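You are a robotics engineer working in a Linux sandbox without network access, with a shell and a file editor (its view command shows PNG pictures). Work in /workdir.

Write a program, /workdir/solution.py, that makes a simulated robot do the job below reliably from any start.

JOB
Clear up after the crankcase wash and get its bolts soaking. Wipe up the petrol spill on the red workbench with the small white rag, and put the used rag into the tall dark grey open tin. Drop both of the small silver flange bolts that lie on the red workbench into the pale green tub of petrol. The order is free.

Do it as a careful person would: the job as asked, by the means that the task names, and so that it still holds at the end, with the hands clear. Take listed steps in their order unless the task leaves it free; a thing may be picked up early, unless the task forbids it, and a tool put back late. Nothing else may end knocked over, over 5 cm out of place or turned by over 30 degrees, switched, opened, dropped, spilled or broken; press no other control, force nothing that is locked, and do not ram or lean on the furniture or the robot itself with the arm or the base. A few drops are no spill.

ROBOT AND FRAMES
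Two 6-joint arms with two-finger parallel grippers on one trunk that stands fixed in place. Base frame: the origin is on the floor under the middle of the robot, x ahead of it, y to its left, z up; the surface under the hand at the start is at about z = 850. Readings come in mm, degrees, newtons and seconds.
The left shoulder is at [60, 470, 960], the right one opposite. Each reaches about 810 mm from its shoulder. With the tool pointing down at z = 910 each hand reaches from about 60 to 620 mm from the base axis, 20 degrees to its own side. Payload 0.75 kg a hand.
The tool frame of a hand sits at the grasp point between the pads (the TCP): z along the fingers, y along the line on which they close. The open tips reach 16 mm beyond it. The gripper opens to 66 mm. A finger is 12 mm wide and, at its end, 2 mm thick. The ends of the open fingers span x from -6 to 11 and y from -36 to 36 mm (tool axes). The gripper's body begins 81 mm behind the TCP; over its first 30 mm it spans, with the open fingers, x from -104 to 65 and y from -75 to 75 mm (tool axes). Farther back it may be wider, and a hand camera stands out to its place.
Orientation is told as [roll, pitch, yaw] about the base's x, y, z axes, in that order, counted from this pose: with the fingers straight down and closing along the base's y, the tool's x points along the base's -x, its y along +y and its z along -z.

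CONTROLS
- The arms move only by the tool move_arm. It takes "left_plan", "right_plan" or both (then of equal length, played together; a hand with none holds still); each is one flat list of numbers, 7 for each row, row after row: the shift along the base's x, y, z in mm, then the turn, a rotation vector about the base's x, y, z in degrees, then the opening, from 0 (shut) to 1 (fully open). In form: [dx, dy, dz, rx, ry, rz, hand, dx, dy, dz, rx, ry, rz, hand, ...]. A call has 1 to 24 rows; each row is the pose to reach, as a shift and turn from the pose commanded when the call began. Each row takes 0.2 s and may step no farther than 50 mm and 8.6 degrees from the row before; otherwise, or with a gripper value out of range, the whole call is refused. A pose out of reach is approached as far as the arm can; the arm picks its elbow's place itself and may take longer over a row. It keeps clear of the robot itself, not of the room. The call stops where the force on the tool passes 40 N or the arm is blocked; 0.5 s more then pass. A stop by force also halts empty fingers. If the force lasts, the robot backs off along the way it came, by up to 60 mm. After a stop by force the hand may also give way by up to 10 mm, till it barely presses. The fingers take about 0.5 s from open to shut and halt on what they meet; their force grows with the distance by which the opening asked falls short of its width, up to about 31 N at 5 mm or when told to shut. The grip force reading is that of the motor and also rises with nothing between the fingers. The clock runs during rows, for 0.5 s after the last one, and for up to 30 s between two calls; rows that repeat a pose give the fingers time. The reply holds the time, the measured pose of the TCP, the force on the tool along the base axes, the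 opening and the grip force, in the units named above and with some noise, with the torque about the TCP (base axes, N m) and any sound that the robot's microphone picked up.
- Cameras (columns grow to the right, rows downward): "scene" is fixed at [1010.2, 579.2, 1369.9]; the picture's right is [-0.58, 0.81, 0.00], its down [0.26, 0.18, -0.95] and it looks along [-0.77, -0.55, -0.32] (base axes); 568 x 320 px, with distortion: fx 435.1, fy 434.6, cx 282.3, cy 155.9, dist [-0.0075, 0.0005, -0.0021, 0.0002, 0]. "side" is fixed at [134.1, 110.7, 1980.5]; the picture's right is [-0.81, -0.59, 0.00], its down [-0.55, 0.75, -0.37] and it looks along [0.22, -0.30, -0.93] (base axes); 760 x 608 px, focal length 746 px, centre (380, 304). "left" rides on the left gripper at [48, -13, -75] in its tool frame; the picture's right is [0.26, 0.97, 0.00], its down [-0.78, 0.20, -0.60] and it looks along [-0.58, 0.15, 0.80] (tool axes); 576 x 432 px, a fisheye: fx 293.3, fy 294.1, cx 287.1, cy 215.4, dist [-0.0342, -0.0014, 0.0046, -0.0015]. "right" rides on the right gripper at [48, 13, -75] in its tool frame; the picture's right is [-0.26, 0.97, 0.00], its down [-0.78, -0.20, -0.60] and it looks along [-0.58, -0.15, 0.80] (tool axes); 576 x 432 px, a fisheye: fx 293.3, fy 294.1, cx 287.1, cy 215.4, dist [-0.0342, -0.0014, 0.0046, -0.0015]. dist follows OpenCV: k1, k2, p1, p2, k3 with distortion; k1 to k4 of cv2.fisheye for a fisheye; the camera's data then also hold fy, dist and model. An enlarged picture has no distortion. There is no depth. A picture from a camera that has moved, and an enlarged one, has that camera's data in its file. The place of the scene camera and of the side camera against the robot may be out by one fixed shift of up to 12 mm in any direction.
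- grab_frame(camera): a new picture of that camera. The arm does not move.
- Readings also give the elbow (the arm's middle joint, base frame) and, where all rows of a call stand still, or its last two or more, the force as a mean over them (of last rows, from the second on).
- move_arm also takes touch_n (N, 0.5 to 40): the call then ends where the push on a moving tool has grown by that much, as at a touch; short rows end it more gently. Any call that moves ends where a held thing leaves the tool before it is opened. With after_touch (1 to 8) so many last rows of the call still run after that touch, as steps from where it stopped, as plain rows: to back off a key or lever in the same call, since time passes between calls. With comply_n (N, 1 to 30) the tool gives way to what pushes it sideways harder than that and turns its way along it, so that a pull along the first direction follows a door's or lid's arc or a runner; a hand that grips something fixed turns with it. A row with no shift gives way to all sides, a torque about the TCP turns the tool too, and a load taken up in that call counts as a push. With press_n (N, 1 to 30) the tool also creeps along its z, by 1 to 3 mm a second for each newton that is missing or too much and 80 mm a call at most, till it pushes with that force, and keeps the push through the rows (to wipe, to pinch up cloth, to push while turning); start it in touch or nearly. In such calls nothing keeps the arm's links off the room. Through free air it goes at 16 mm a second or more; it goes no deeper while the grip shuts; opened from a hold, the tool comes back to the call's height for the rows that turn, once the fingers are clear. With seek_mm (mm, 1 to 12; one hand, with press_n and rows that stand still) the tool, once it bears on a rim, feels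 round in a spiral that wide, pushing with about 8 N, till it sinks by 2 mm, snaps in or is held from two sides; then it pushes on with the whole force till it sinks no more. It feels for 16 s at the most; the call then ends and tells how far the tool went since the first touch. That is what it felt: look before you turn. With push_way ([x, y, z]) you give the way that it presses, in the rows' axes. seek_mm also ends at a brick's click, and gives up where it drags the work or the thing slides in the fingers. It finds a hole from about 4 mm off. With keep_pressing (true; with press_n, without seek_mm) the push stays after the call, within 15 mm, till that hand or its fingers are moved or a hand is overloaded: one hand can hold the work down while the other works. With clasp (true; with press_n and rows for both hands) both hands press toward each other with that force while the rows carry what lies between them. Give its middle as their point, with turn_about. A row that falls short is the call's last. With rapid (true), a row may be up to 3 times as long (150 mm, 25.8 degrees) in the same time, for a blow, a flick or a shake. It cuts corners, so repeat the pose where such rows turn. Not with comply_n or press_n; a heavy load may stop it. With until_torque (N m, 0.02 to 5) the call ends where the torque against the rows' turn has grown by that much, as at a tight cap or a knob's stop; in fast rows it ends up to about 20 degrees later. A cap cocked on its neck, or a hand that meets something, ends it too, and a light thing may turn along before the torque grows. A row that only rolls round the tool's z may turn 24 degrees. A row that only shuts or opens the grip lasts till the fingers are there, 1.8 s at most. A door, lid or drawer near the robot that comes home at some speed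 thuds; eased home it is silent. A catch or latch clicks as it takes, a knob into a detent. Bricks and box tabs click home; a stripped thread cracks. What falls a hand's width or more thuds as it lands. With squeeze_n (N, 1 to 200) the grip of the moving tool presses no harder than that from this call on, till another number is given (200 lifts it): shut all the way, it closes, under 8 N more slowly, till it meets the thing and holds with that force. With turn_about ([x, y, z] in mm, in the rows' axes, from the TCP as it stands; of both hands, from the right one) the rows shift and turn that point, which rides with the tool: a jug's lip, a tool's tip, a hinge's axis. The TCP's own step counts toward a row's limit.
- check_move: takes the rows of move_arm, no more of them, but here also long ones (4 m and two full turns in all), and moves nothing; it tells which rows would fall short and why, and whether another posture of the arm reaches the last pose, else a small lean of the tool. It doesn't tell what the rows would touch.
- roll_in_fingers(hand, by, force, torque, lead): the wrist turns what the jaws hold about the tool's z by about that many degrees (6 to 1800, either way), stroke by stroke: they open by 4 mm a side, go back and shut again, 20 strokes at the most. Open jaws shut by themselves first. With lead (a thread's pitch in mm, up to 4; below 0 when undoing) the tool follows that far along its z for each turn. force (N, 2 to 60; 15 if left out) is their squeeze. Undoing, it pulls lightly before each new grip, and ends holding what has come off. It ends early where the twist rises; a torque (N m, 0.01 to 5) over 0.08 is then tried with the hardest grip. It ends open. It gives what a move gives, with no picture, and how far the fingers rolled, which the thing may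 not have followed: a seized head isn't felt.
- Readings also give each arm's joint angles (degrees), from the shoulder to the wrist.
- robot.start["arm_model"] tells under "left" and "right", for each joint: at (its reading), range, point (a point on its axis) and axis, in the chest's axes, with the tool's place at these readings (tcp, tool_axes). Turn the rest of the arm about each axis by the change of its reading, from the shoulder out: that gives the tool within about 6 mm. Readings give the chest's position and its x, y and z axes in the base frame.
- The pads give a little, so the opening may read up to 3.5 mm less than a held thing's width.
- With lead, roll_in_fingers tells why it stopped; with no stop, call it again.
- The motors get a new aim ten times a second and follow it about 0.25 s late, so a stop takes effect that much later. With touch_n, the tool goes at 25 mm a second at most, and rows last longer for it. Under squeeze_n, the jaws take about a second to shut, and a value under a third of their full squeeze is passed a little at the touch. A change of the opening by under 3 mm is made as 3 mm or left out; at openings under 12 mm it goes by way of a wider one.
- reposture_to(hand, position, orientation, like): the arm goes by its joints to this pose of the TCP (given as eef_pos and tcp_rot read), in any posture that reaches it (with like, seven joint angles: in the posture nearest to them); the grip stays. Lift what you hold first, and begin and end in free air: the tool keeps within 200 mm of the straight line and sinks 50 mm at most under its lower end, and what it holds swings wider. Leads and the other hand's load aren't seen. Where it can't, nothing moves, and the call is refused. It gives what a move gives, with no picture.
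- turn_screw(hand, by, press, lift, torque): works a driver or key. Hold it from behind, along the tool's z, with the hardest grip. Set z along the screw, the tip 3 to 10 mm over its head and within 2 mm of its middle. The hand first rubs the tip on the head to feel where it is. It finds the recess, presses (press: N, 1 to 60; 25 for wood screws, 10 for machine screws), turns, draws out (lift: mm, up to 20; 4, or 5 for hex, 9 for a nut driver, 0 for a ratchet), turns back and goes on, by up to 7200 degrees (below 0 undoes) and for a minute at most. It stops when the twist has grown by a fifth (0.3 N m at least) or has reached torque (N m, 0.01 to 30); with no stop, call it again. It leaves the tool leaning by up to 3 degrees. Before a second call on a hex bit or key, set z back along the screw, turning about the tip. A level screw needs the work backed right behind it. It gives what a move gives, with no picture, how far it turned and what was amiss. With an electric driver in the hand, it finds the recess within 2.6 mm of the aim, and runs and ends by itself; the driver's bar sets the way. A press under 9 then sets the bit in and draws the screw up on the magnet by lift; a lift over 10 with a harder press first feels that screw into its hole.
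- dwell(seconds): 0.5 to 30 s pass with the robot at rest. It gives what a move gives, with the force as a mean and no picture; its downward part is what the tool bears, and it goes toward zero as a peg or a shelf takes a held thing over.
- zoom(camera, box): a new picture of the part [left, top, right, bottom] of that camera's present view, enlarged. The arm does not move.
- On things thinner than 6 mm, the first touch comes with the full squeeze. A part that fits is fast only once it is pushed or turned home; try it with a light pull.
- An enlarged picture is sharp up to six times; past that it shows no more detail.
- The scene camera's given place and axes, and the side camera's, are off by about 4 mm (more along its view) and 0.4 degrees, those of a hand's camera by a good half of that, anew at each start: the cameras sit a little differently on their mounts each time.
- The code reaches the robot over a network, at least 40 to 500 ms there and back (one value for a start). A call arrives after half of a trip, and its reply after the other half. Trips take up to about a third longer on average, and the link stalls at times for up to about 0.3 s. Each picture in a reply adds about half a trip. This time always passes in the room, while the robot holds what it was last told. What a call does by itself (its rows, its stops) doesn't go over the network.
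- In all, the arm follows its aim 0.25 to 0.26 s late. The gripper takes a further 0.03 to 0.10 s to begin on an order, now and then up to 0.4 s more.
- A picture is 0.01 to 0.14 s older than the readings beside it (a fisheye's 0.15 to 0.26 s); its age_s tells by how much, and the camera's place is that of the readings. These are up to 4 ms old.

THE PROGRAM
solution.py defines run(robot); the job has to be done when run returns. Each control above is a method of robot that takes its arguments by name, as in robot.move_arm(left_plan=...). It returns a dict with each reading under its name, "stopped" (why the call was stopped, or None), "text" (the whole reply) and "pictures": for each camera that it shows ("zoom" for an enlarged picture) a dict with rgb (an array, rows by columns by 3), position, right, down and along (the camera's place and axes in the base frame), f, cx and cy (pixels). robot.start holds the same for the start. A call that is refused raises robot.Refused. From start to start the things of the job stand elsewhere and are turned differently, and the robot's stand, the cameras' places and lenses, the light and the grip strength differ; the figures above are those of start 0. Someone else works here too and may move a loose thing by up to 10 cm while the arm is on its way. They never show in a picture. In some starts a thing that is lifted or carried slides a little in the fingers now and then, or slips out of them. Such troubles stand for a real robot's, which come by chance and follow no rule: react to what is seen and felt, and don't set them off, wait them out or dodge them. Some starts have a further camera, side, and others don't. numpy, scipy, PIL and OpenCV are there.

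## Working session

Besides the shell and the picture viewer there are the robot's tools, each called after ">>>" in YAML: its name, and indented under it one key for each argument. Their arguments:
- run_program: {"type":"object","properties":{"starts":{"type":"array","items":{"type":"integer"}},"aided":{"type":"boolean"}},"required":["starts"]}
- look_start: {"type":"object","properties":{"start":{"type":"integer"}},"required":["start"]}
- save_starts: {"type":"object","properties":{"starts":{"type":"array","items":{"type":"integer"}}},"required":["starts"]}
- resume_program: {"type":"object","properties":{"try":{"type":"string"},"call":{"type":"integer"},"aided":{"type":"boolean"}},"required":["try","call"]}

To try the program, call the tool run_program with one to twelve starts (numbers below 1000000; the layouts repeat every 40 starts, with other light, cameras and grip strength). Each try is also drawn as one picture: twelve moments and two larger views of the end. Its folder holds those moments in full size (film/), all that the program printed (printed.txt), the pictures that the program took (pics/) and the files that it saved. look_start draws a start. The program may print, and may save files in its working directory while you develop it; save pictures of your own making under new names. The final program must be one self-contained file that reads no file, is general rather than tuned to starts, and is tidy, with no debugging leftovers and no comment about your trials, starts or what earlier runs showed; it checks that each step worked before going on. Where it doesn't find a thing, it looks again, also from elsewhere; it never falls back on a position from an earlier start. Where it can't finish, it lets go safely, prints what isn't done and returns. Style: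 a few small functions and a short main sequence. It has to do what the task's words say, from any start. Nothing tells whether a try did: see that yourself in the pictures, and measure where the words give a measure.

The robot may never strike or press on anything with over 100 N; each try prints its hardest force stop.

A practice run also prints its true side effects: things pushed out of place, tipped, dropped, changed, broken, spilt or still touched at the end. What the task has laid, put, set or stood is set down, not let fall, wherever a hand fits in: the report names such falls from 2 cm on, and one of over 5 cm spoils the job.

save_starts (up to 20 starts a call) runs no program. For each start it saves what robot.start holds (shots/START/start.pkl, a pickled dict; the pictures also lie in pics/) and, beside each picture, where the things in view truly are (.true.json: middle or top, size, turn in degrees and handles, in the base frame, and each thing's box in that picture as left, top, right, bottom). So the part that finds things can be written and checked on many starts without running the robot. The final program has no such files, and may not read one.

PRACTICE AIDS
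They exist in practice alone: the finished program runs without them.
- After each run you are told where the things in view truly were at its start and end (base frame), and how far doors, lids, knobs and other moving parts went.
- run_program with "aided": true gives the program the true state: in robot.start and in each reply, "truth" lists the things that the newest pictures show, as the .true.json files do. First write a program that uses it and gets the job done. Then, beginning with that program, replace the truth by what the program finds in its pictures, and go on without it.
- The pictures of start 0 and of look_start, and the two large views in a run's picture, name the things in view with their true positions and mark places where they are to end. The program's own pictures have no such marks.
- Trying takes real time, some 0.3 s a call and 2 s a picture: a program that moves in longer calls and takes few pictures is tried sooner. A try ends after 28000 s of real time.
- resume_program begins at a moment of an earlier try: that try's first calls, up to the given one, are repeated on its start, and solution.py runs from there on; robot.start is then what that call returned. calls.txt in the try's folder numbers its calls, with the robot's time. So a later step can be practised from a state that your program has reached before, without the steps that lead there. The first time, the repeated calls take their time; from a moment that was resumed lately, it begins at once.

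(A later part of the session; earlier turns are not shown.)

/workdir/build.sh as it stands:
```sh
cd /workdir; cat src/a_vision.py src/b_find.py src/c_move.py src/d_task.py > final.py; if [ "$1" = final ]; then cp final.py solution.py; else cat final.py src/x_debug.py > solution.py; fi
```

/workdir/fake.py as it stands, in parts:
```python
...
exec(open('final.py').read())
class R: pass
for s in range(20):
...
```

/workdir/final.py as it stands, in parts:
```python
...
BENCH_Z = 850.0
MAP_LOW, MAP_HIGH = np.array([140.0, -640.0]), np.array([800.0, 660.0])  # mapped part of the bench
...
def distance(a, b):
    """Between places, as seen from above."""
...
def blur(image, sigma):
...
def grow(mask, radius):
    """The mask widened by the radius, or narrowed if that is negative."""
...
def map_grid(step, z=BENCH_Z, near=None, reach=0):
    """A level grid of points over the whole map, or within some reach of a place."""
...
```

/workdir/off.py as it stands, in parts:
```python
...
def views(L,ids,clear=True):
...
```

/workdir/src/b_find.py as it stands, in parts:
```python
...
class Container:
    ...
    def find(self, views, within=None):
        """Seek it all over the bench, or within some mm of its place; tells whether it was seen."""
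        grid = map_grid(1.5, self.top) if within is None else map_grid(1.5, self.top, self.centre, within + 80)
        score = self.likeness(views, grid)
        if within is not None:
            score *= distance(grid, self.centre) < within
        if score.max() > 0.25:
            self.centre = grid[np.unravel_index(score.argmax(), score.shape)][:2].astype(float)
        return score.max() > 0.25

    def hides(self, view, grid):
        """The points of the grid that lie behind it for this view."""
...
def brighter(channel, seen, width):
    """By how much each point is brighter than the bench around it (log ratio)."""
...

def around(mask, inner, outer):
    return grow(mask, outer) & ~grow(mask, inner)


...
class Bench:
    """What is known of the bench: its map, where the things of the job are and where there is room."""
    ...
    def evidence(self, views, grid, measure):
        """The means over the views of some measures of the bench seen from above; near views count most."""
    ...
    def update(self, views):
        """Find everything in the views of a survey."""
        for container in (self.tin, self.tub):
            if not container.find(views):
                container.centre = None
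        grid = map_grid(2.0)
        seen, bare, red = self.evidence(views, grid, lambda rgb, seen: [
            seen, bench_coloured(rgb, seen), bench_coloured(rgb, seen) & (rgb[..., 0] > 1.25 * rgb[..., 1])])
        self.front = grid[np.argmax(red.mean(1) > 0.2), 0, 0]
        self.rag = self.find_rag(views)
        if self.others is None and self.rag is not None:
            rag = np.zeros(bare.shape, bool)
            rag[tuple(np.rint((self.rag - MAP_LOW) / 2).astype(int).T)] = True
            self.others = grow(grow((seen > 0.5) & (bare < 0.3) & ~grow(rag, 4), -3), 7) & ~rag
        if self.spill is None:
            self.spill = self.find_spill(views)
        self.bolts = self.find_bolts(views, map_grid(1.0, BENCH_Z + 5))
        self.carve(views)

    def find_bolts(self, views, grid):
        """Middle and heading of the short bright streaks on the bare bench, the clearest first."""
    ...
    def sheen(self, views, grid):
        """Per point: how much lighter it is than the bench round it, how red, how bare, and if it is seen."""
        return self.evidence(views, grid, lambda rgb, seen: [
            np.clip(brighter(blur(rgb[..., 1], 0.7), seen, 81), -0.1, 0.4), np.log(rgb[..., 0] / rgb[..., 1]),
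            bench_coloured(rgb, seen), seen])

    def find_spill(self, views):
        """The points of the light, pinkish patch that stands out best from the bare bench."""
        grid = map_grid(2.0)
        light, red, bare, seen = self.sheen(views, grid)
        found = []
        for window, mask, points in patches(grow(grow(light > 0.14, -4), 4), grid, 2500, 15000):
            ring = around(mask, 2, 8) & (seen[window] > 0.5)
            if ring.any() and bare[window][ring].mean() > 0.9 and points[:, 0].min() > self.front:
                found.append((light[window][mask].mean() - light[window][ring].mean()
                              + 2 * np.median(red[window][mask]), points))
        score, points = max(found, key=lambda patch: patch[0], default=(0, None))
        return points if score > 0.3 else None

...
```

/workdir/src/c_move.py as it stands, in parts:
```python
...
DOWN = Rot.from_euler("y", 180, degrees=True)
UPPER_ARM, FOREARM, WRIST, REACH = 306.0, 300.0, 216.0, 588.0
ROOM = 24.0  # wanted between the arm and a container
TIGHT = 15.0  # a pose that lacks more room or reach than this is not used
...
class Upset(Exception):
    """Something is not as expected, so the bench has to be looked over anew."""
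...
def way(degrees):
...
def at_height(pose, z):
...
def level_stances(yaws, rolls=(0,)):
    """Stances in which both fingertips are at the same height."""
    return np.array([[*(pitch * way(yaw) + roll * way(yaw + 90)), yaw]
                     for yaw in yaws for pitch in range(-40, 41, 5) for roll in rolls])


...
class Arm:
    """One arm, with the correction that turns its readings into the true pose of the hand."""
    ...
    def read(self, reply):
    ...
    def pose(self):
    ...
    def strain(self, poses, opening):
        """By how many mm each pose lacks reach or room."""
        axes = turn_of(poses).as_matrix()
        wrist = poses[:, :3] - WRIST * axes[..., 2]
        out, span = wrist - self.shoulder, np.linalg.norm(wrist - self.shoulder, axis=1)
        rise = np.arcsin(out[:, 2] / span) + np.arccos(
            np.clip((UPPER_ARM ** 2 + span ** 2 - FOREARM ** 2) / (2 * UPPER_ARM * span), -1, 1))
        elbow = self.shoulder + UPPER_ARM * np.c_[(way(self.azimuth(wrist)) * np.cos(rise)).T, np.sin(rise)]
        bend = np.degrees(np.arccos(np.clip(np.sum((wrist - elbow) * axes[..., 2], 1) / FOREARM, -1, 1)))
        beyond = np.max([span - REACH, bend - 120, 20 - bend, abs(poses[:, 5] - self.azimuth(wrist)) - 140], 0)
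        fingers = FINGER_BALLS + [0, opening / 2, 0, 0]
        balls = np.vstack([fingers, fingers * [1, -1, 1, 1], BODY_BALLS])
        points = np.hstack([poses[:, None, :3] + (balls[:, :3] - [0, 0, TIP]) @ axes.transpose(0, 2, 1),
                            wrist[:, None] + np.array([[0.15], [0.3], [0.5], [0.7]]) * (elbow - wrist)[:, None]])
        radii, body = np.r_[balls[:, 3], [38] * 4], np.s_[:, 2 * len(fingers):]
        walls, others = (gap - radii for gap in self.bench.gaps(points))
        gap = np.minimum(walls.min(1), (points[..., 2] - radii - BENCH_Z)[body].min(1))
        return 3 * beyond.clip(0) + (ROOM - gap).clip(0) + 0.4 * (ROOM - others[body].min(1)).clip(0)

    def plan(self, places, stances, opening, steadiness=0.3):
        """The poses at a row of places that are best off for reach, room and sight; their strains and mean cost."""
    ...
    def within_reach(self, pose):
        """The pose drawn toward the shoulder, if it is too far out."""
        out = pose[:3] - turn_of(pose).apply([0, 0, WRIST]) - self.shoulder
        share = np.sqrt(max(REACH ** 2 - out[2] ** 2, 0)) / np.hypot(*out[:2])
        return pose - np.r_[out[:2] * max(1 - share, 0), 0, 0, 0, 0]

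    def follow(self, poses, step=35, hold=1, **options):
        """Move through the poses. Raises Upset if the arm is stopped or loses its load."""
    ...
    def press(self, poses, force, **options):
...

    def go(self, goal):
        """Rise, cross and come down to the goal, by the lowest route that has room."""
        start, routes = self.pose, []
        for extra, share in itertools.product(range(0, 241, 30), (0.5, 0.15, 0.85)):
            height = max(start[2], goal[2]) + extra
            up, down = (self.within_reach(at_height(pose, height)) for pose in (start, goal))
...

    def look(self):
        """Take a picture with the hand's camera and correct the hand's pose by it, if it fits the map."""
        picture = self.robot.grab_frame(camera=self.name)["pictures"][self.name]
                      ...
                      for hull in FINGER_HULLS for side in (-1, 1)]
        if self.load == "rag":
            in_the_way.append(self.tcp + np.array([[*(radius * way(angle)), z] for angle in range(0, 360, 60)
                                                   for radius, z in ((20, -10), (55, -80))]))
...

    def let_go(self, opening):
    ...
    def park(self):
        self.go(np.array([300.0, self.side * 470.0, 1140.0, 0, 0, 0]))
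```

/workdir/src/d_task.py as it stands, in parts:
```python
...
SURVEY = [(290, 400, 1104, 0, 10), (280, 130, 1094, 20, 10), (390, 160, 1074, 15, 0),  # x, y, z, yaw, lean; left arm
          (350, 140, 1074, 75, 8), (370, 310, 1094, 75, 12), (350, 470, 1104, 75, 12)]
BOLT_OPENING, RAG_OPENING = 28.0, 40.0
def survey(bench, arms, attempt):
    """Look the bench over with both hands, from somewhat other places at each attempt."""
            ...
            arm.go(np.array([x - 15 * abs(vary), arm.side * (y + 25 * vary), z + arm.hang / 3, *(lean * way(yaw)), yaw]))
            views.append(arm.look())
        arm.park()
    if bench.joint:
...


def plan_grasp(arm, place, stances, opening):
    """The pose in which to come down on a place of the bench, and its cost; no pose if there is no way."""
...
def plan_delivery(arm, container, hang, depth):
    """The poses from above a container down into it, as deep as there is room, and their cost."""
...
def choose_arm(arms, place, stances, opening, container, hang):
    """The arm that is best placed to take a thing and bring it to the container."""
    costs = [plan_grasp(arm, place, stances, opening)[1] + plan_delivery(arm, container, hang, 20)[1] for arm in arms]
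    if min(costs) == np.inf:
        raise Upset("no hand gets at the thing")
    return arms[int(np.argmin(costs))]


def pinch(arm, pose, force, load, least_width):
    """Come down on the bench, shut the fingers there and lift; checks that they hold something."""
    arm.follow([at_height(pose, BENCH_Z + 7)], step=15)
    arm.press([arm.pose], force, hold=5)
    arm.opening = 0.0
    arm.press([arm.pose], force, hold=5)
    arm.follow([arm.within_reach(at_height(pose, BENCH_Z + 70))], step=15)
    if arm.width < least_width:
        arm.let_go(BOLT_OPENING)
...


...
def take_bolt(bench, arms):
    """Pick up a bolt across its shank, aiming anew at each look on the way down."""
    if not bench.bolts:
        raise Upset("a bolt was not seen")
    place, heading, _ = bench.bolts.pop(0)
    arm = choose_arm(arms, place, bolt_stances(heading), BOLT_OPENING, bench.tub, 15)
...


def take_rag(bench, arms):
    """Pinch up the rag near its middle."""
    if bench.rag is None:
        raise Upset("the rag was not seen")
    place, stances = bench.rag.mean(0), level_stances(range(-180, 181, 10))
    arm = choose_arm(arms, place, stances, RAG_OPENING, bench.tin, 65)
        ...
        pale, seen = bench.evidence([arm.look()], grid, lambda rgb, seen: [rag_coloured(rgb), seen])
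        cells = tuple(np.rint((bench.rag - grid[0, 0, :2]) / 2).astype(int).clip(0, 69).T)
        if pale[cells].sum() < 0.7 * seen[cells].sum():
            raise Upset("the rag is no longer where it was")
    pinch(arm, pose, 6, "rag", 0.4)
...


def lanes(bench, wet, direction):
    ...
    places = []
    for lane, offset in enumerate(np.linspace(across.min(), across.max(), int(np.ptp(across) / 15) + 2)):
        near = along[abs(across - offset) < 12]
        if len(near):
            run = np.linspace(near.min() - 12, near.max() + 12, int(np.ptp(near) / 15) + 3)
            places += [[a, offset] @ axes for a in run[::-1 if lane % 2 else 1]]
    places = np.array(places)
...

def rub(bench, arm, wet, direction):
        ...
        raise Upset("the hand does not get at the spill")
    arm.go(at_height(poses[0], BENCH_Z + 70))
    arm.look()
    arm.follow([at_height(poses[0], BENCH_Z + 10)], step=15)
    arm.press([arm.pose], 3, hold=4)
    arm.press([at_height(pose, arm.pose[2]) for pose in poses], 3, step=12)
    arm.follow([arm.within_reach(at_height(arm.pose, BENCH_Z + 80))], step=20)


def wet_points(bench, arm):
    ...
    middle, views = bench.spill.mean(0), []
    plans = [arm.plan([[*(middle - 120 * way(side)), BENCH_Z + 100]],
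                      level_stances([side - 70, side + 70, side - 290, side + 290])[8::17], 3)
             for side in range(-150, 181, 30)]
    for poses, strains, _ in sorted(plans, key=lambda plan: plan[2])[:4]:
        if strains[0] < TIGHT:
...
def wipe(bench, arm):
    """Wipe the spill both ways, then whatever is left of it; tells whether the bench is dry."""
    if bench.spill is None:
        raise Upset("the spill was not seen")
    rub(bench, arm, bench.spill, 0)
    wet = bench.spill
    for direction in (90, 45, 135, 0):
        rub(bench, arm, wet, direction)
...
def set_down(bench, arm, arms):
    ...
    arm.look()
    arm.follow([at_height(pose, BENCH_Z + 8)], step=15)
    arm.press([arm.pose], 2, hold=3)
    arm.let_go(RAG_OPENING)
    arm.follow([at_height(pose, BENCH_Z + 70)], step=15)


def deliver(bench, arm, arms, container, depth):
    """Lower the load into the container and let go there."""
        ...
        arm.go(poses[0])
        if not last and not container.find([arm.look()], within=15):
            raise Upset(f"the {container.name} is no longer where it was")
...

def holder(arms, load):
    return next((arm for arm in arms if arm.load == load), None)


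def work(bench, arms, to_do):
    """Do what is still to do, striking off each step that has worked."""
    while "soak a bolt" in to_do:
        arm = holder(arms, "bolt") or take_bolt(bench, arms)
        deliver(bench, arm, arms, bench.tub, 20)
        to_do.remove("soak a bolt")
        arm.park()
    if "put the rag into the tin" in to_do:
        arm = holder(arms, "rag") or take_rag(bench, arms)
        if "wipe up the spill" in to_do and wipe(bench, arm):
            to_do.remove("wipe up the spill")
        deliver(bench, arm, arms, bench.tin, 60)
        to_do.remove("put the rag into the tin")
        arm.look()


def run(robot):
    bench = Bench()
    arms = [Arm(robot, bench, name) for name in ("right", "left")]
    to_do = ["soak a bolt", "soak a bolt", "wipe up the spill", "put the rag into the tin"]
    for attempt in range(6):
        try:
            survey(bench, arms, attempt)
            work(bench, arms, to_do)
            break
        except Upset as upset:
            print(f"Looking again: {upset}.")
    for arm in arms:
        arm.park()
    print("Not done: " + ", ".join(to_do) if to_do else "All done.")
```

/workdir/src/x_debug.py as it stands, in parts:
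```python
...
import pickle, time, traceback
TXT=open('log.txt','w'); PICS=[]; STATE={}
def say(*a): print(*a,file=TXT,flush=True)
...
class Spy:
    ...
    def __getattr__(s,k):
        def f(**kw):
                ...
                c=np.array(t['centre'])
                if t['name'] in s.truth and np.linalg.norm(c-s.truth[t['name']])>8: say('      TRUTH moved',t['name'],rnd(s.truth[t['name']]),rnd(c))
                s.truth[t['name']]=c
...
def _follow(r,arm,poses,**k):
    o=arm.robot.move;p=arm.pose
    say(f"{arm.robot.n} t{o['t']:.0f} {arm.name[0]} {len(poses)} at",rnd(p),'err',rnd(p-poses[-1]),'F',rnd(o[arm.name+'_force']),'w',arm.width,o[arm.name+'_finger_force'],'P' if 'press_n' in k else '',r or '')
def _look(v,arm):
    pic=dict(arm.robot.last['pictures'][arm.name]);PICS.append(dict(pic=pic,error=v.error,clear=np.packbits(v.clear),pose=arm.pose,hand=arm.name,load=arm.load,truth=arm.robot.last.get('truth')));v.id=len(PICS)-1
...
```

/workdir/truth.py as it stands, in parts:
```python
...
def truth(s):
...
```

View /workdir/v/a.jpg

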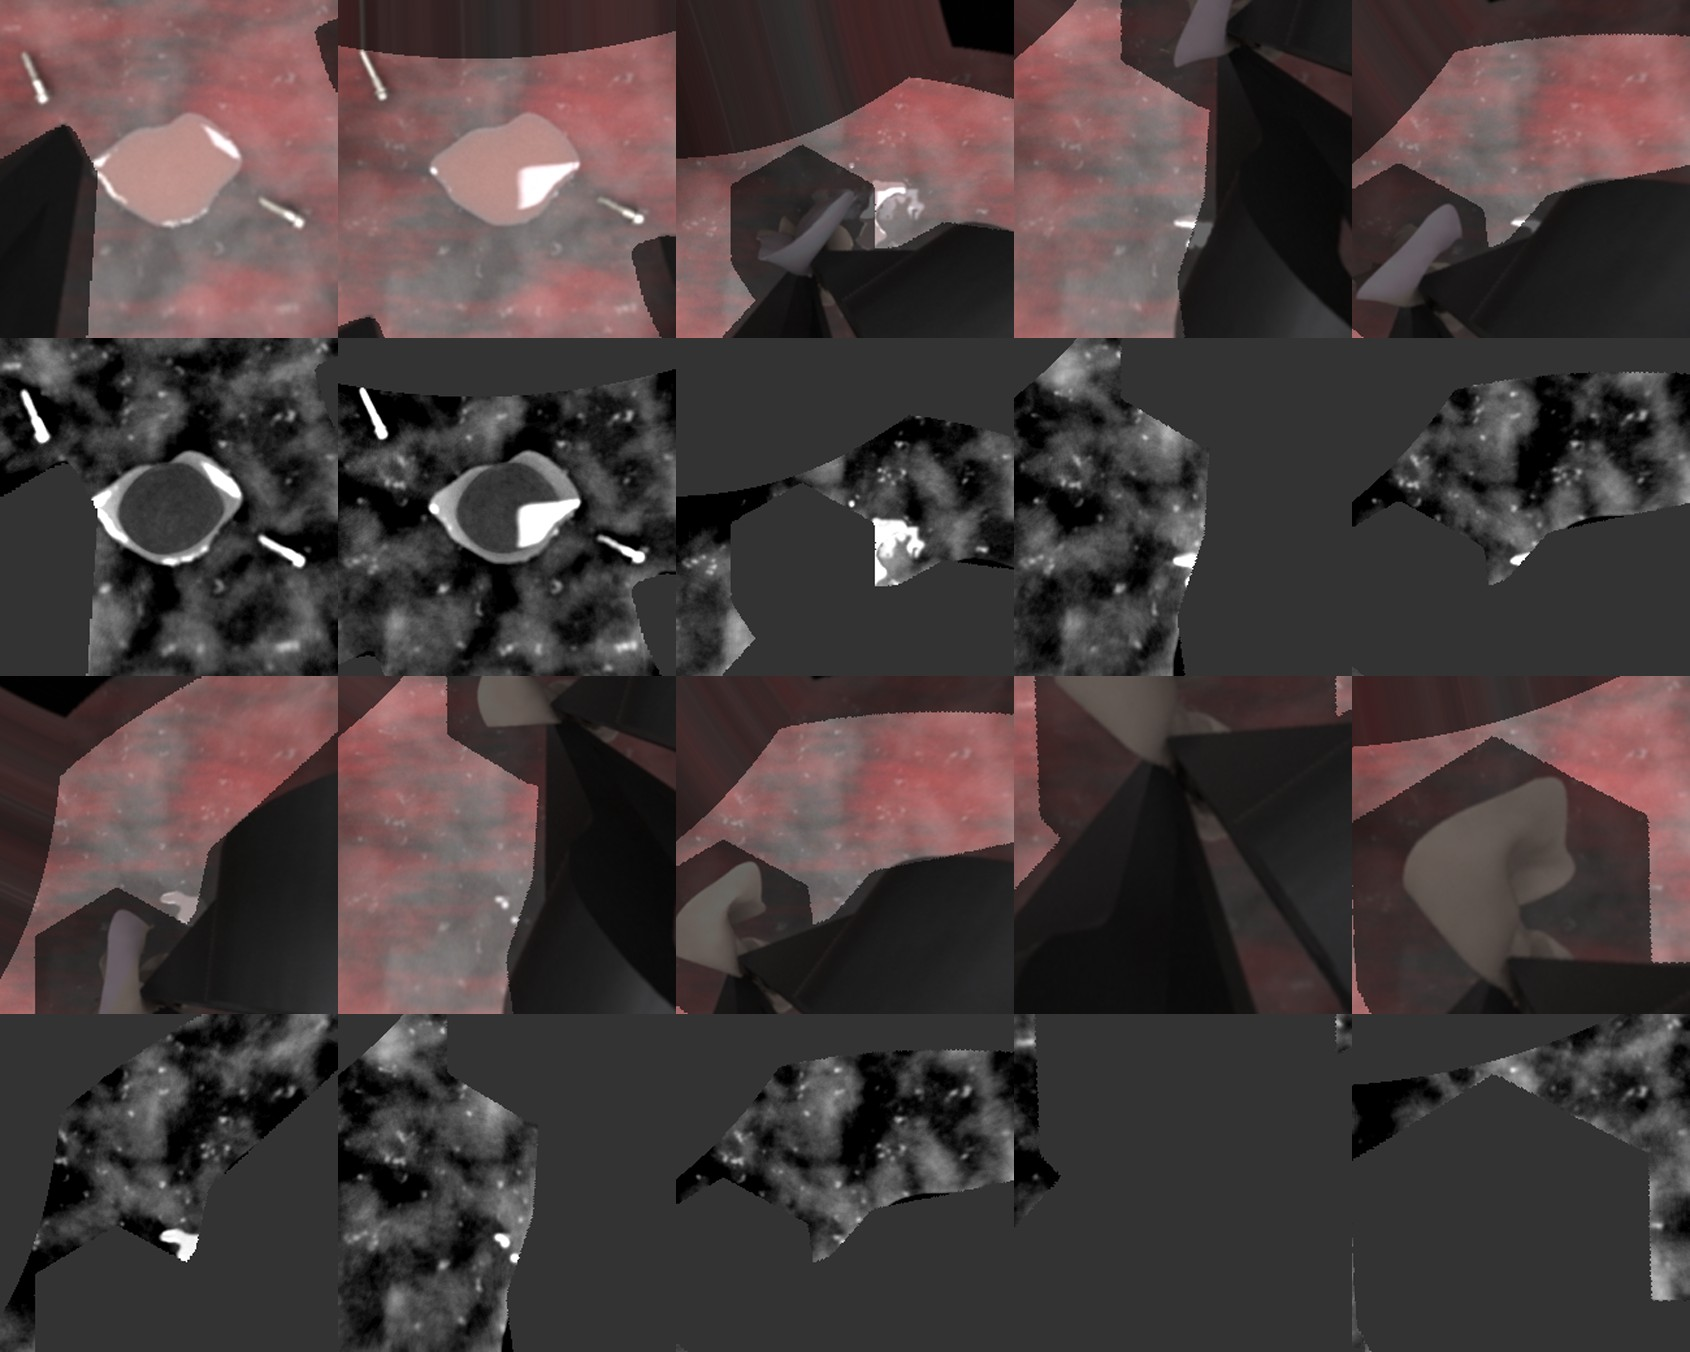

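```bash
cd /workdir; python3 - <<'E'
def sub(f,pairs):
    s=open(f).read()
    for a,b in pairs:
        assert s.count(a)==1,(f,a,s.count(a))
        s=s.replace(a,b)
    open(f,'w').write(s)
sub('src/b_find.py',[
('''        if within is not None:
            score *= distance(grid, self.centre) < within
        if score.max() > 0.25:
            self.centre = grid[np.unravel_index(score.argmax(), score.shape)][:2].astype(float)
        return score.max() > 0.25
''','''        if within is not None:
            score *= distance(grid, self.centre) < within
        found = score.max() > (0.27 if within is None else 0.2)
        if found:
            self.centre = grid[np.unravel_index(score.argmax(), score.shape)][:2].astype(float)
        return found
'''),
('''def around(mask, inner, outer):''','''def mask_of(points, grid):
    """The cells of the grid on which the points lie."""
    mask = np.zeros(grid.shape[:2], bool)
    cells = np.rint((np.reshape(points, (-1, 2)) - grid[0, 0, :2]) / (grid[1, 0, 0] - grid[0, 0, 0])).astype(int)
    mask[tuple(cells[((cells >= 0) & (cells < mask.shape)).all(1)].T)] = True
    return mask


def around(mask, inner, outer):'''),
('''            rag = np.zeros(bare.shape, bool)
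            rag[tuple(np.rint((self.rag - MAP_LOW) / 2).astype(int).T)] = True
''','''            rag = mask_of(self.rag, grid)
'''),
('''        self.bolts = self.find_bolts(views, map_grid(1.0, BENCH_Z + 5))
''','''        self.bolts = [bolt for bolt in self.find_bolts(views, map_grid(1.0, BENCH_Z + 5))
                      if self.others is None or not self.others[mask_of(bolt[0], grid)].any()]
'''),
('''        return self.evidence(views, grid, lambda rgb, seen: [
            np.clip(brighter(blur(rgb[..., 1], 0.7), seen, 81), -0.1, 0.4),''','''        width = int(160 / (grid[1, 0, 0] - grid[0, 0, 0])) + 1
        return self.evidence(views, grid, lambda rgb, seen: [
            np.clip(brighter(blur(rgb[..., 1], 0.7), seen, width), -0.1, 0.4),'''),
('''        light, red, bare, seen = self.sheen(views, grid)
        spill = np.zeros(light.shape, bool)
        spill[tuple(np.rint(self.spill - grid[0, 0, :2]).astype(int).T)] = True
        wet = grow(grow((light > 0.2) & grow(spill, 20), -4), 4)
        return grid[wet][:, :2].astype(float), (seen[spill] > 0.5).mean()
''','''        light, _, _, seen = self.sheen(views, grid)
        spill = mask_of(self.spill, grid)
        wet = grow(grow((light > 0.2) & grow(spill, 30), -3), 3)
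        return grid[wet][:, :2].astype(float), (seen[grow(spill, 12)] > 0.5).mean()
'''),
])
sub('src/c_move.py',[
('''UPPER_ARM, FOREARM, WRIST, REACH = 306.0, 300.0, 216.0, 588.0
''','''UPPER_ARM, FOREARM, WRIST = 306.0, 300.0, 216.0  # the last is from the wrist to the fingertips
EASY_REACH, REACH = 545.0, 585.0  # from shoulder to wrist; a stretched arm reads its friction as a large force
'''),
('''        return 3 * beyond.clip(0) + (ROOM - gap).clip(0) + 0.4 * (ROOM - others[body].min(1)).clip(0)
''','''        return (3 * beyond.clip(0) + 0.1 * (span - EASY_REACH).clip(0)
                + (ROOM - gap).clip(0) + 0.4 * (ROOM - others[body].min(1)).clip(0))
'''),
('''share = np.sqrt(max(REACH ** 2''','''share = np.sqrt(max(REACH ** 2'''),
('''    def look(self):
''','''    def look(self, beside_rag=False):
'''),
('''        if self.load == "rag":
            in_the_way''','''        if beside_rag:
            in_the_way'''),
('''    def go(self, goal):''','''    def touch_down(self, pose, force):
        """Come down close above the bench, then on till the fingers press on it."""
        for _ in range(3):
            if self.pose[2] > BENCH_Z + 10:
                self.follow([at_height(pose, BENCH_Z + 6)], step=15)
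        self.press([self.pose], force, hold=6)

    def lift(self, height):
        self.follow([self.within_reach(at_height(self.pose, BENCH_Z + height))], step=20)

    def go(self, goal):'''),
('''        self.go(np.array([300.0, self.side * 470.0, 1140.0, 0, 0, 0]))
''','''        rest = np.array([300.0, self.side * 470.0, 1140.0, 0, 0, 0])
        if np.linalg.norm(self.pose - rest) > 30:
            self.go(rest)
'''),
('for pitch in range(-40, 41, 5)','for pitch in range(-45, 46, 5)'),
])
s=open('src/d_task.py').read()
a=s.index('def holder(arms, load):')
s=s[:a]+'''def holder(arms, load):
    return next((arm for arm in arms if arm.load == load), None)


def work(bench, arms, left):
    """Do what is left to do, as far as the things for it are in sight."""
    while left["bolts"] and (bench.bolts or holder(arms, "bolt")) and not holder(arms, "rag"):
        deliver(bench, holder(arms, "bolt") or take_bolt(bench, arms), arms, bench.tub, 20)
        left["bolts"] -= 1
    if left["rag"] and bench.spill is not None and (bench.rag is not None or holder(arms, "rag")):
        arm = holder(arms, "rag") or take_rag(bench, arms)
        left["spill"] = left["spill"] and not wipe(bench, arm)
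        deliver(bench, arm, arms, bench.tin, 60)
        left["rag"] = False
        arm.look()


def run(robot):
    bench = Bench()
    arms = [Arm(robot, bench, name) for name in ("right", "left")]
    left = {"bolts": 2, "spill": True, "rag": True}
    for attempt in range(5):
        try:
            survey(bench, arms, attempt)
            left["bolts"] = min(max(left["bolts"], sum(score > 0.4 for _, _, score in bench.bolts)), 2)
            left["rag"] |= bench.rag is not None
            if not (left["bolts"] or left["rag"]):
                break
            work(bench, arms, left)
        except Upset as upset:
            print(f"Looking again: {upset}.")
    for arm in arms:
        arm.park()
    print(left)
'''
open('src/d_task.py','w').write(s)
sub('src/d_task.py',[
('''    arm.follow([at_height(pose, BENCH_Z + 7)], step=15)
    arm.press([arm.pose], force, hold=5)
    arm.opening = 0.0
    arm.press([arm.pose], force, hold=5)
    arm.follow([arm.within_reach(at_height(pose, BENCH_Z + 70))], step=15)
''','''    arm.touch_down(pose, force)
    arm.opening = 0.0
    arm.press([arm.pose], force, hold=5)
    arm.lift(80)
'''),
('''    costs = [plan_grasp(arm, place, stances, opening)[1] + plan_delivery(arm, container, hang, 20)[1] for arm in arms]
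    if min(costs) == np.inf:
        raise Upset("no hand gets at the thing")
    return arms[int(np.argmin(costs))]
''','''    costs = [2 * plan_grasp(arm, place, stances, opening)[1] + plan_delivery(arm, container, hang, 20)[1] for arm in arms]
    if min(costs) == np.inf:
        raise Upset("no hand gets at the thing")
    arms[int(np.argmax(costs))].park()
    return arms[int(np.argmin(costs))]
'''),
('''    if not bench.bolts:
        raise Upset("a bolt was not seen")
''',''),
('''    if bench.rag is None:
        raise Upset("the rag was not seen")
''',''),
('''    if bench.spill is None:
        raise Upset("the spill was not seen")
''',''),
('''        cells = tuple(np.rint((bench.rag - grid[0, 0, :2]) / 2).astype(int).clip(0, 69).T)
        if pale[cells].sum() < 0.7 * seen[cells].sum():
''','''        if np.sum(pale * mask_of(bench.rag, grid)) < 0.7 * np.sum(seen * mask_of(bench.rag, grid)):
'''),
('''    for lane, offset in enumerate(np.linspace(across.min(), across.max(), int(np.ptp(across) / 15) + 2)):
        near = along[abs(across - offset) < 12]
        if len(near):
            run = np.linspace(near.min() - 12, near.max() + 12, int(np.ptp(near) / 15) + 3)
''','''    for lane, offset in enumerate(np.linspace(across.min() - 5, across.max() + 5, int(np.ptp(across) / 17) + 2)):
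        near = along[abs(across - offset) < 14]
        if len(near):
            run = np.linspace(near.min() - 20, near.max() + 20, int(np.ptp(near) / 14) + 4)
'''),
('''    arm.go(at_height(poses[0], BENCH_Z + 70))
    arm.look()
    arm.follow([at_height(poses[0], BENCH_Z + 10)], step=15)
    arm.press([arm.pose], 3, hold=4)
    arm.press([at_height(pose, arm.pose[2]) for pose in poses], 3, step=12)
    arm.follow([arm.within_reach(at_height(arm.pose, BENCH_Z + 80))], step=20)
''','''    arm.go(at_height(poses[0], BENCH_Z + 70))
    arm.look()
    arm.touch_down(poses[0], 3)
    arm.press([at_height(pose, arm.pose[2]) for pose in poses], 3, step=18)
    arm.lift(100)
'''),
('''    plans = [arm.plan([[*(middle - 120 * way(side)), BENCH_Z + 100]],
                      level_stances([side - 70, side + 70, side - 290, side + 290])[8::17], 3)
             for side in range(-150, 181, 30)]
''','''    plans = [arm.plan([[*(middle - 140 * way(yaw + 97 * arm.side)), BENCH_Z + 125]], level_stances([yaw]), 3)
             for yaw in range(-180, 181, 30)]
'''),
('''            views.append(arm.look())
            wet, share''','''            views.append(arm.look(beside_rag=True))
            wet, share'''),
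('''for direction in (90, 45, 135, 0):''','''for direction in (90, 45, 135, 0, 90):'''),
('''    arm.follow([at_height(pose, BENCH_Z + 8)], step=15)
    arm.press([arm.pose], 2, hold=3)
    arm.let_go(RAG_OPENING)
    arm.follow([at_height(pose, BENCH_Z + 70)], step=15)
''','''    arm.touch_down(pose, 2)
    arm.let_go(RAG_OPENING)
    arm.lift(90)
'''),
('within=15','within=25'),
])
sub('src/x_debug.py',[
('''t{o['t']:.0f} {arm.name[0]}''','''t{o['t']:.0f}/{time.time()-T0:.0f} {arm.name[0]}'''),
("STATE={}","STATE={}; T0=time.time()"),
("def _look(v,arm):","def _look(v,arm,**k):"),
("""                if t['name'] in s.truth and np.linalg.norm(c-s.truth[t['name']])>8: say(""","""                if t['name'] in s.truth and np.linalg.norm(c-s.truth[t['name']])>8 and c[2]<(865 if 'bolt' in t['name'] else 855 if 'rag' in t['name'] else 2000): say("""),
])
E
sed -i 's/^class R: pass/class R: pass\nArm.park=lambda s:None/' fake.py
bash build.sh; python3 fake.py | cut -c1-200
```

```text
0 B r [850,-2,-4,64] [915,-12,-21,60] | B r [850,-3,5,27] [915,-12,-21,60] | R r [850,-22,-12,30] [1090,0,0,30][950,0,0,30] | W 68 s0 lean12 ch33 | W 62 s0 lean24 ch106 1.1
1 B l [850,0,0,-53] [915,-6,10,-60] | B l [850,1,8,-150] [915,-6,10,-60] | R r [850,-26,-15,30] [1090,0,0,0][950,0,0,0] | W 68 s0 lean0 ch0 | W 62 s0 lean0 ch0 1.0
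2 B l [850,-12,10,-18] [915,0,0,-60] | B l [850,1,35,78] [915,0,0,-60] | R r [850,-30,-17,30] [1090,0,0,30][950,0,0,30] | W 68 s3 lean24 ch82 | W 62 s6 lean24 ch184 1.0
3 B l [850,3,-16,-59] [915,0,0,-30] | B l [850,0,0,-109] [915,0,0,-30] | R l [850,-26,15,-30] [1090,-24,42,-60][990,-24,42,-60] | W 68 s3 lean0 ch0 | W 62 s3 lean0 ch0 1.0
4 B l [850,0,0,-10] [915,0,0,0] | B l [850,1,12,-128] [915,0,0,0] | R l [850,-26,15,-30] [1090,-12,21,-60][950,-6,10,-60] | W 68 s2 lean36 ch124 | W 62 s1 lean36 ch225 1.0
5 B l [850,0,0,-14] [915,0,0,0] | B l [850,0,0,5] [915,0,0,0] | R l [850,-26,15,-30] [1090,-12,21,-60][950,-6,10,-60] | W 68 s2 lean24 ch33 | W 62 s5 lean12 ch73 1.0
6 B l [850,0,0,20] [915,0,0,0] | B l [850,-6,0,-90] [915,0,0,0] | R l [850,-26,15,-30] [1090,-18,31,-60][960,-12,21,-60] | W 68 s2 lean36 ch49 | W 62 s3 lean36 ch245 1.0
7 B l [850,0,0,-69] [915,0,0,-60] | B r [850,0,0,94] [925,-12,-21,60] | R r [850,-34,-6,10] [1090,0,0,30][950,0,0,30] | W 68 s8 lean36 ch115 | W 62 s3 lean36 ch300 1.0
8 B l [850,0,0,-10] [915,0,0,-30] | B l [850,0,0,-45] [915,0,0,-30] | R l [850,-26,15,-30] [1090,-24,42,-60][980,-18,31,-60] | W 68 s2 lean36 ch96 | W 62 s3 lean36 ch257 1.0
9 B l [850,-14,-9,-126] [915,0,0,-30] | B l [850,2,5,-108] [915,0,0,-30] | R r [850,-30,-17,30] [1090,0,0,0][950,0,0,0] | W 68 s3 lean0 ch0 | W 62 s3 lean0 ch0 0.9
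10 B l [850,-14,6,-25] [915,0,0,-60] | B r [850,-7,4,18] RELAY | R r [850,-30,-17,30] [1090,0,0,30][950,0,0,30] | W 68 s4 lean24 ch54 | W 62 s3 lean24 ch138 1.0
11 B r [850,0,0,27] RELAY | B l [850,-4,-7,-68] [915,0,0,-60] | R r [850,-35,-20,30] [1090,0,0,30][950,0,0,30] | W 68 s3 lean12 ch98 | W 62 s3 lean24 ch168 1.0
12 B l [850,0,0,-90] [915,0,0,0] | B l [850,-16,14,-24] [915,0,0,0] | R l [850,-26,15,-30] [1090,-12,21,-60][950,-6,10,-60] | W 68 s3 lean24 ch48 | W 62 s3 lean24 ch122 0.9
13 B l [850,-8,-2,-115] [915,0,0,-60] | B r [850,0,0,-39] [915,-12,-21,60] | R r [850,-30,-17,30] [1090,0,0,0][950,0,0,0] | W 68 s3 lean0 ch0 | W 62 s3 lean0 ch0 0.9
14 B l [850,0,0,-54] [915,0,0,-30] | B l [850,0,0,29] [915,0,0,-30] | R l [850,-26,15,-30] [1090,-18,31,-60][970,-12,21,-60] | W 68 s2 lean36 ch96 | W 62 s1 lean36 ch304 0.9
15 B l [850,0,0,-4] [915,0,0,-60] | B l [850,2,35,-103] [915,0,0,-60] | R r [850,-30,-17,30] [1090,0,0,0][950,0,0,0] | W 68 s3 lean0 ch0 | W 62 s3 lean0 ch0 0.9
16 B l [850,-7,-3,-29] [915,-6,10,-60] | B l [850,-2,6,19] [915,-6,10,-60] | R r [850,-26,-15,30] [1090,0,0,0][950,0,0,0] | W 68 s0 lean0 ch0 | W 62 s4 lean12 ch33 1.0
17 B l [850,40,7,2] [915,0,0,-30] | B l [850,11,-23,-52] [915,0,0,-30] | R l [850,-26,15,-30] [1090,-18,31,-60][970,-12,21,-60] | W 68 s4 lean24 ch102 | W 62 s3 lean24 ch198 0.9
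18 B l [850,0,0,33] [915,0,0,-30] | B l [850,-20,7,-4] [915,0,0,-30] | R l [850,-26,15,-30] [1090,-24,42,-60][980,-18,31,-60] | W 68 s2 lean12 ch42 | W 62 s1 lean24 ch138 0.9
19 B l [850,0,0,-148] [915,0,0,-60] | B r [850,0,0,43] [925,-12,-21,60] | R r [850,-22,-12,30] [1090,0,0,30][950,0,0,30] | W 68 s2 lean12 ch16 | W 62 s0 lean24 ch115 0.9
[array([ 2.7880e+02, -2.1820e+02,  1.1718e+03,  3.0000e-01,  4.0000e-01,
        2.0000e-01]), array([ 3.006e+02,  4.701e+02,  1.166e+03,  5.000e-01, -1.000e-01,
        2.000e-01])] [278.9, -218.1, 1187.8] [-0.4, 0.3, 0.2]
```

>>> run_program:
  starts: [3,7,11,14]
  aided: true

```text
start 3: the program ran to its end; ended at 421 s after 236 calls; force stops 0; side effects: none; picture: runs/010_start3/film.png
truly, at the start (base frame, mm): white rag middle [640.0, 181.0, 850.0], its own corners [[701.0, 137.0, 851.0], [677.0, 218.0, 850.0], [598.0, 215.0, 850.0], [579.0, 159.0, 850.0]], 100% lying open; waste petrol tin middle [414.0, -110.0, 925.0], turned 135.0 degrees; short flange bolt middle [405.0, 274.0, 857.0], turned 121.0 degrees; pale green tub middle [412.0, 372.0, 893.0], turned -125.0 degrees; medium flange bolt middle [376.0, 82.0, 856.0], turned 71.0 degrees; degreaser spray trigger middle [570.0, 423.0, 1075.0], turned to -0.0 degrees (shut 0.0, open 20.0); air valve middle [512.0, -201.0, 976.0], turned to 0.0 degrees (shut 0.0, open 90.0); chrome collar middle [560.0, 320.0, 860.0], turned 90.0 degrees; degreaser spray middle [570.0, 460.0, 985.0], turned 90.0 degrees
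truly, at the end (base frame, mm): white rag middle [415.0, -100.0, 859.0], its own corners [[442.0, -154.0, 854.0], [425.0, -104.0, 854.0], [395.0, -55.0, 854.0], [388.0, -100.0, 854.0]], 57% lying open; waste petrol tin middle [414.0, -110.0, 925.0], turned 135.0 degrees; short flange bolt middle [417.0, 361.0, 858.0], turned 159.0 degrees; pale green tub middle [412.0, 372.0, 893.0], turned -125.0 degrees; medium flange bolt middle [408.0, 379.0, 860.0], turned 154.0 degrees; degreaser spray trigger middle [570.0, 423.0, 1075.0], turned to -0.0 degrees (shut 0.0, open 20.0); degreaser spray middle [570.0, 460.0, 985.0], turned 90.0 degrees; air valve middle [512.0, -201.0, 976.0], turned to 0.0 degrees (shut 0.0, open 90.0); measuring jug middle [580.0, 610.0, 922.0], turned -70.0 degrees; chrome collar middle [560.0, 320.0, 860.0], turned 90.0 degrees
truly, parts that move: degreaser spray trigger turns from 0 (shut) to 20 (open) degrees: -0 at the start, -0 to -0 on the way, -0 at the end; air valve turns from 0 (shut) to 90 (open) degrees: 0 at the start, 0 to 0 on the way, 0 at the end
Looking again: the tin is no longer where it was.
{'bolts': 0, 'spill': False, 'rag': False}

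start 7: the program ran to its end; ended at 327 s after 193 calls; force stops 0; side effects: none; picture: runs/010_start7/film.png
truly, at the start (base frame, mm): white rag middle [640.0, -119.0, 850.0], its own corners [[701.0, -163.0, 851.0], [677.0, -82.0, 850.0], [598.0, -85.0, 850.0], [579.0, -141.0, 850.0]], 100% lying open; waste petrol tin middle [470.0, -290.0, 925.0], turned -89.0 degrees; short flange bolt middle [251.0, 17.0, 857.0], turned 111.0 degrees; pale green tub middle [402.0, 60.0, 893.0], turned 53.0 degrees; medium flange bolt middle [288.0, -206.0, 856.0], turned -86.0 degrees; lid middle [570.0, 470.0, 1065.0], turned 90.0 degrees; motor oil bottle middle [570.0, 470.0, 961.0], turned 90.0 degrees; measuring jug middle [580.0, 310.0, 922.0], turned -70.0 degrees; air valve middle [512.0, -501.0, 976.0], turned to 0.0 degrees (shut 0.0, open 90.0)
truly, at the end (base frame, mm): white rag middle [447.0, -296.0, 860.0], its own corners [[476.0, -303.0, 854.0], [448.0, -276.0, 854.0], [435.0, -291.0, 855.0], [413.0, -280.0, 854.0]], 40% lying open; waste petrol tin middle [470.0, -290.0, 925.0], turned -89.0 degrees; short flange bolt middle [412.0, 83.0, 857.0], turned 132.0 degrees; pale green tub middle [402.0, 60.0, 893.0], turned 53.0 degrees; medium flange bolt middle [381.0, 65.0, 860.0], turned -85.0 degrees; air valve middle [512.0, -501.0, 976.0], turned to 0.0 degrees (shut 0.0, open 90.0); lid middle [570.0, 470.0, 1065.0], turned 90.0 degrees; motor oil bottle middle [570.0, 470.0, 961.0], turned 90.0 degrees; measuring jug middle [580.0, 310.0, 922.0], turned -70.0 degrees; degreaser spray trigger middle [570.0, 123.0, 1075.0], turned to -0.0 degrees (shut 0.0, open 20.0)
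truly, parts that move: air valve turns from 0 (shut) to 90 (open) degrees: 0 at the start, 0 to 0 on the way, 0 at the end; degreaser spray trigger turns from 0 (shut) to 20 (open) degrees: -0 at the start, -0 to -0 on the way, -0 at the end
{'bolts': 0, 'spill': False, 'rag': False}

start 11: the program ran to its end; ended at 484 s after 264 calls; force stops 0; side effects: none; picture: runs/010_start11/film.png
truly, at the start (base frame, mm): white rag middle [640.0, -69.0, 850.0], its own corners [[701.0, -112.0, 851.0], [677.0, -32.0, 850.0], [598.0, -35.0, 850.0], [580.0, -90.0, 850.0]], 100% lying open; waste petrol tin middle [409.0, -308.0, 925.0], turned 145.0 degrees; short flange bolt middle [307.0, -92.0, 857.0], turned -153.0 degrees; pale green tub middle [334.0, 167.0, 893.0], turned 72.0 degrees; medium flange bolt middle [290.0, 56.0, 856.0], turned -68.0 degrees; lid middle [570.0, 520.0, 1065.0], turned 90.0 degrees; motor oil bottle middle [570.0, 520.0, 961.0], turned 90.0 degrees; measuring jug middle [580.0, 360.0, 922.0], turned -70.0 degrees; degreaser spray trigger middle [570.0, 174.0, 1075.0], turned to -0.0 degrees (shut 0.0, open 20.0); degreaser spray middle [570.0, 210.0, 985.0], turned 90.0 degrees
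truly, at the end (base frame, mm): white rag middle [397.0, -316.0, 860.0], its own corners [[414.0, -361.0, 855.0], [424.0, -288.0, 855.0], [359.0, -297.0, 857.0], [369.0, -338.0, 857.0]], 54% lying open; waste petrol tin middle [409.0, -308.0, 925.0], turned 145.0 degrees; short flange bolt middle [321.0, 149.0, 858.0], turned 147.0 degrees; pale green tub middle [334.0, 167.0, 893.0], turned 72.0 degrees; medium flange bolt middle [335.0, 151.0, 860.0], turned -29.0 degrees; air valve middle [512.0, -451.0, 976.0], turned to 0.0 degrees (shut 0.0, open 90.0); lid middle [570.0, 520.0, 1065.0], turned 90.0 degrees; motor oil bottle middle [570.0, 520.0, 961.0], turned 90.0 degrees; measuring jug middle [580.0, 360.0, 922.0], turned -70.0 degrees; degreaser spray trigger middle [570.0, 174.0, 1075.0], turned to -0.0 degrees (shut 0.0, open 20.0); degreaser spray middle [570.0, 210.0, 985.0], turned 90.0 degrees
truly, parts that move: degreaser spray trigger turns from 0 (shut) to 20 (open) degrees: -0 at the start, -0 to -0 on the way, -0 at the end; air valve turns from 0 (shut) to 90 (open) degrees: 0 at the start, 0 to 0 on the way, 0 at the end
Looking again: the tub is out of this arm's reach.
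{'bolts': 0, 'spill': False, 'rag': False}

start 14: the program ran to its end; ended at 511 s after 321 calls; force stops 0; side effects: none; picture: runs/010_start14/film.png
truly, at the start (base frame, mm): white rag middle [640.0, 181.0, 850.0], its own corners [[701.0, 137.0, 851.0], [677.0, 218.0, 850.0], [598.0, 215.0, 850.0], [579.0, 159.0, 850.0]], 100% lying open; waste petrol tin middle [463.0, -5.0, 925.0], turned 100.0 degrees; short flange bolt middle [482.0, 231.0, 857.0], turned -54.0 degrees; pale green tub middle [369.0, 328.0, 893.0], turned -51.0 degrees; medium flange bolt middle [263.0, 169.0, 856.0], turned 29.0 degrees; degreaser spray trigger middle [570.0, 423.0, 1075.0], turned to -0.0 degrees (shut 0.0, open 20.0); air valve middle [512.0, -201.0, 976.0], turned to 0.0 degrees (shut 0.0, open 90.0); chrome collar middle [560.0, 320.0, 860.0], turned 90.0 degrees
truly, at the end (base frame, mm): white rag middle [462.0, -5.0, 859.0], its own corners [[488.0, -57.0, 854.0], [458.0, -8.0, 854.0], [453.0, 42.0, 854.0], [444.0, 11.0, 854.0]], 42% lying open; waste petrol tin middle [463.0, -5.0, 925.0], turned 100.0 degrees; short flange bolt middle [390.0, 331.0, 858.0], turned -27.0 degrees; pale green tub middle [369.0, 328.0, 893.0], turned -52.0 degrees; medium flange bolt middle [371.0, 329.0, 860.0], turned -33.0 degrees; degreaser spray trigger middle [570.0, 423.0, 1075.0], turned to -0.0 degrees (shut 0.0, open 20.0); degreaser spray middle [570.0, 460.0, 985.0], turned 90.0 degrees; air valve middle [512.0, -201.0, 976.0], turned to 0.0 degrees (shut 0.0, open 90.0); measuring jug middle [580.0, 610.0, 922.0], turned -70.0 degrees; chrome collar middle [560.0, 320.0, 860.0], turned 90.0 degrees
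truly, parts that move: degreaser spray trigger turns from 0 (shut) to 20 (open) degrees: -0 at the start, -0 to -0 on the way, -0 at the end; air valve turns from 0 (shut) to 90 (open) degrees: 0 at the start, 0 to 0 on the way, 0 at the end
Looking again: the tin is no longer where it was.
{'bolts': np.int64(1), 'spill': False, 'rag': False}
```

```bash
cd /workdir; cat > sumlog.sh <<'E'
for s in "$@"; do d=$(ls -d runs/*_start$s | tail -1); echo "#### $d"; grep -E "SURVEY|like|bolts|wet|END (pinch|deliver|wipe|set|take|rub|survey) .|look [0-9]+ False|real|stopped|slipped|SOUND|Error|TRUTH moved (waste|pale)" $d/log.txt | grep -v -E "look ([0-9]|1[01]) False" | sed 's/, /,/g; s/SURVEY \[[0-9,]*\]/SURVEY/; s/  */ /g' | cut -c1-170 | tr '\n' ';' ; echo; done
E
bash sumlog.sh 3 7 11 14; grep -B1 "== END" runs/010_start7/log.txt | grep -v "^--" | cut -c1-24 | tr '\n' ';'
```

```text
#### runs/010_start3
 like tin 0.57; like tub 0.52; bolts [([371.6,82.3],72,0.52),([401.6,274.2],123,0.51)]; SURVEY tin [ 408.5 -106. ] tub [408.5 371. ] rag ([637,177],7776) spill ([433,154],6468) front 234.0; bolts [([371.3,81.7],72,0.53)]; bolts [([371.4,81.7],72,0.52)]; like tub 0.31; bolts [([402.1,274.8],126,0.53)]; bolts [([401.4,274.1],122,0.52)]; like tub 0.31; wet 0 1.0 ;== END wipe True; like tin 0.21;== END deliver the tin is no longer where it was; like tin 0.58; like tub 0.46; bolts []; SURVEY tin [ 408.5 -107.5] tub [408.5 371. ] rag ([408,549],1764) spill ([433,154],6468) front 234.0; like tin 0.24; like tin 0.56; like tub 0.5; bolts []; SURVEY tin [ 408.5 -106. ] tub [408.5 371. ] rag None spill ([433,154],6468) front 234.0;real 1303 cpu 54;
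#### runs/010_start7
 like tin 0.52; like tub 0.48; bolts [([284.8,-203.4],94,0.57),([247.7,16.8],111,0.53)]; SURVEY tin [ 465.5 -286. ] tub [396.5 60.5] rag ([636,-121],7804) spill ([433,-145],6696) front 236.0; bolts [([284.8,-202.9],93,0.54)]; bolts [([284.8,-202.4],93,0.51)]; like tub 0.38; bolts [([247.8,16.0],112,0.5)]; bolts [([248.1,15.6],113,0.51)]; like tub 0.31; look 21 False [1.2,-1.8,3.8,-2.1,1.0,-0.7] true [480.0,-187.2,920.9,-18.2,31.4,29.8]; wet 33 1.0 [480,-157]; look 23 False [1.4,-3.6,4.4,-2.4,2.0,0.7] true [471.4,-177.8,922.6,-18.5,31.1,29.4]; wet 0 1.0 ;== END wipe True; like tin 0.31; like tin 0.58; like tub 0.43; bolts []; SURVEY tin [ 465.5 -286. ] tub [396.5 60.5] rag None spill ([433,-145],6696) front 236.0;real 863 cpu 44;
#### runs/010_start11
 like tin 0.49; like tub 0.56; bolts [([291.7,50.9],114,0.57),([308.5,-95.4],-151,0.47)]; SURVEY tin [ 408.5 -308.5] tub [335. 161.] rag ([640,-76],7672) spill ([438,-99],6564) front 242.0; bolts [([291.9,51.2],111,0.58)]; bolts [([291.9,51.8],110,0.59)]; like tub 0.34; bolts [([311.5,-94.7],-156,0.54)]; bolts [([309.8,-95.2],-154,0.52)];== END deliver the tub is out of this arm's reach; like tin 0.49; like tub 0.56; bolts [([369.4,2.3],64,0.54),([782.5,288.1],179,0.31)]; SURVEY tin [ 408.5 -308.5] tub [335. 161.] rag ([639,-76],9256) spill ([438,-99],6564) front 242.0; bolts [([369.0,0.5],66,0.53)]; bolts [([369.1,0.4],67,0.52)]; like tub 0.32; wet 392 0.98 [417,-62]; wet 0 0.99 ;== END wipe True; like tin 0.25; like tin 0.53; like tub 0.46; bolts []; SURVEY tin [ 408.5 -308.5] tub [335. 161.] rag None spill ([438,-99],6564) front 242.0;real 1071 cpu 58;
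#### runs/010_start14
 like tin 0.53; like tub 0.54; bolts [([263.6,165.3],-151,0.5),([482.9,226.9],121,0.5)]; SURVEY tin [464. -8.5] tub [369.5 324.5] rag ([643,174],7924) spill ([438,149],6704) front 240.0; bolts [([264.3,166.1],-152,0.52)]; bolts [([264.3,165.7],-152,0.52)]; like tub 0.34; bolts [([482.4,226.5],125,0.52)]; bolts [([482.9,226.1],123,0.53)]; like tub 0.33; look 21 False [1.9,-0.2,4.7,-1.7,-0.2,0.1] true [488.7,102.6,926.0,-0.8,24.8,0.2]; wet 0 1.0 ;== END wipe True; like tin 0.21;== END deliver the tin is no longer where it was; like tin 0.46; like tub 0.37; bolts [([356.6,385.9],60,0.52),([393.1,421.4],-170,0.34)]; SURVEY tin [464. -8.5] tub [369.5 324.5] rag ([414,388],2980) spill ([438,149],6704) front 240.0; like tin 0.22; like tin 0.56; like tub 0.51; bolts []; SURVEY tin [464. -8.5] tub [369.5 324.5] rag None spill ([438,149],6704) front 240.0; like tin 0.57; like tub 0.52; bolts []; SURVEY tin [464. -8.5] tub [369.5 324.5] rag None spill ([438,149],6704) front 240.0; like tin 0.54; like tub 0.5; bolts []; SURVEY tin [464. -10.] tub [369.5 324.5] rag None spill ([438,149],6704) front 240.0;real 1382 cpu 80;
   SURVEY [0, 1, 2, 3, 4;== END survey ;59 t97/139 r 1 at [280, ;== END pinch ;== END take_bolt ;66 t108/154 r 1 at [397,;== END deliver ;79 t130/180 l 1 at [248,;== END pinch ;== END take_bolt ;86 t140/194 l 2 at [401,;== END deliver ;99 t166/253 r 1 at [633,;== END pinch ;== END take_rag ;110 t196/430 r 1 at [387;== END rub ;121 t226/627 r 1 at [385;== END rub ;132 t243/712 r 1 at [458;== END rub ;   wet 0 1.0 ;== END wipe True;145 t264/782 r 5 at [466;== END deliver ;   SURVEY [27, 28, 29, 3;== END survey ;
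```

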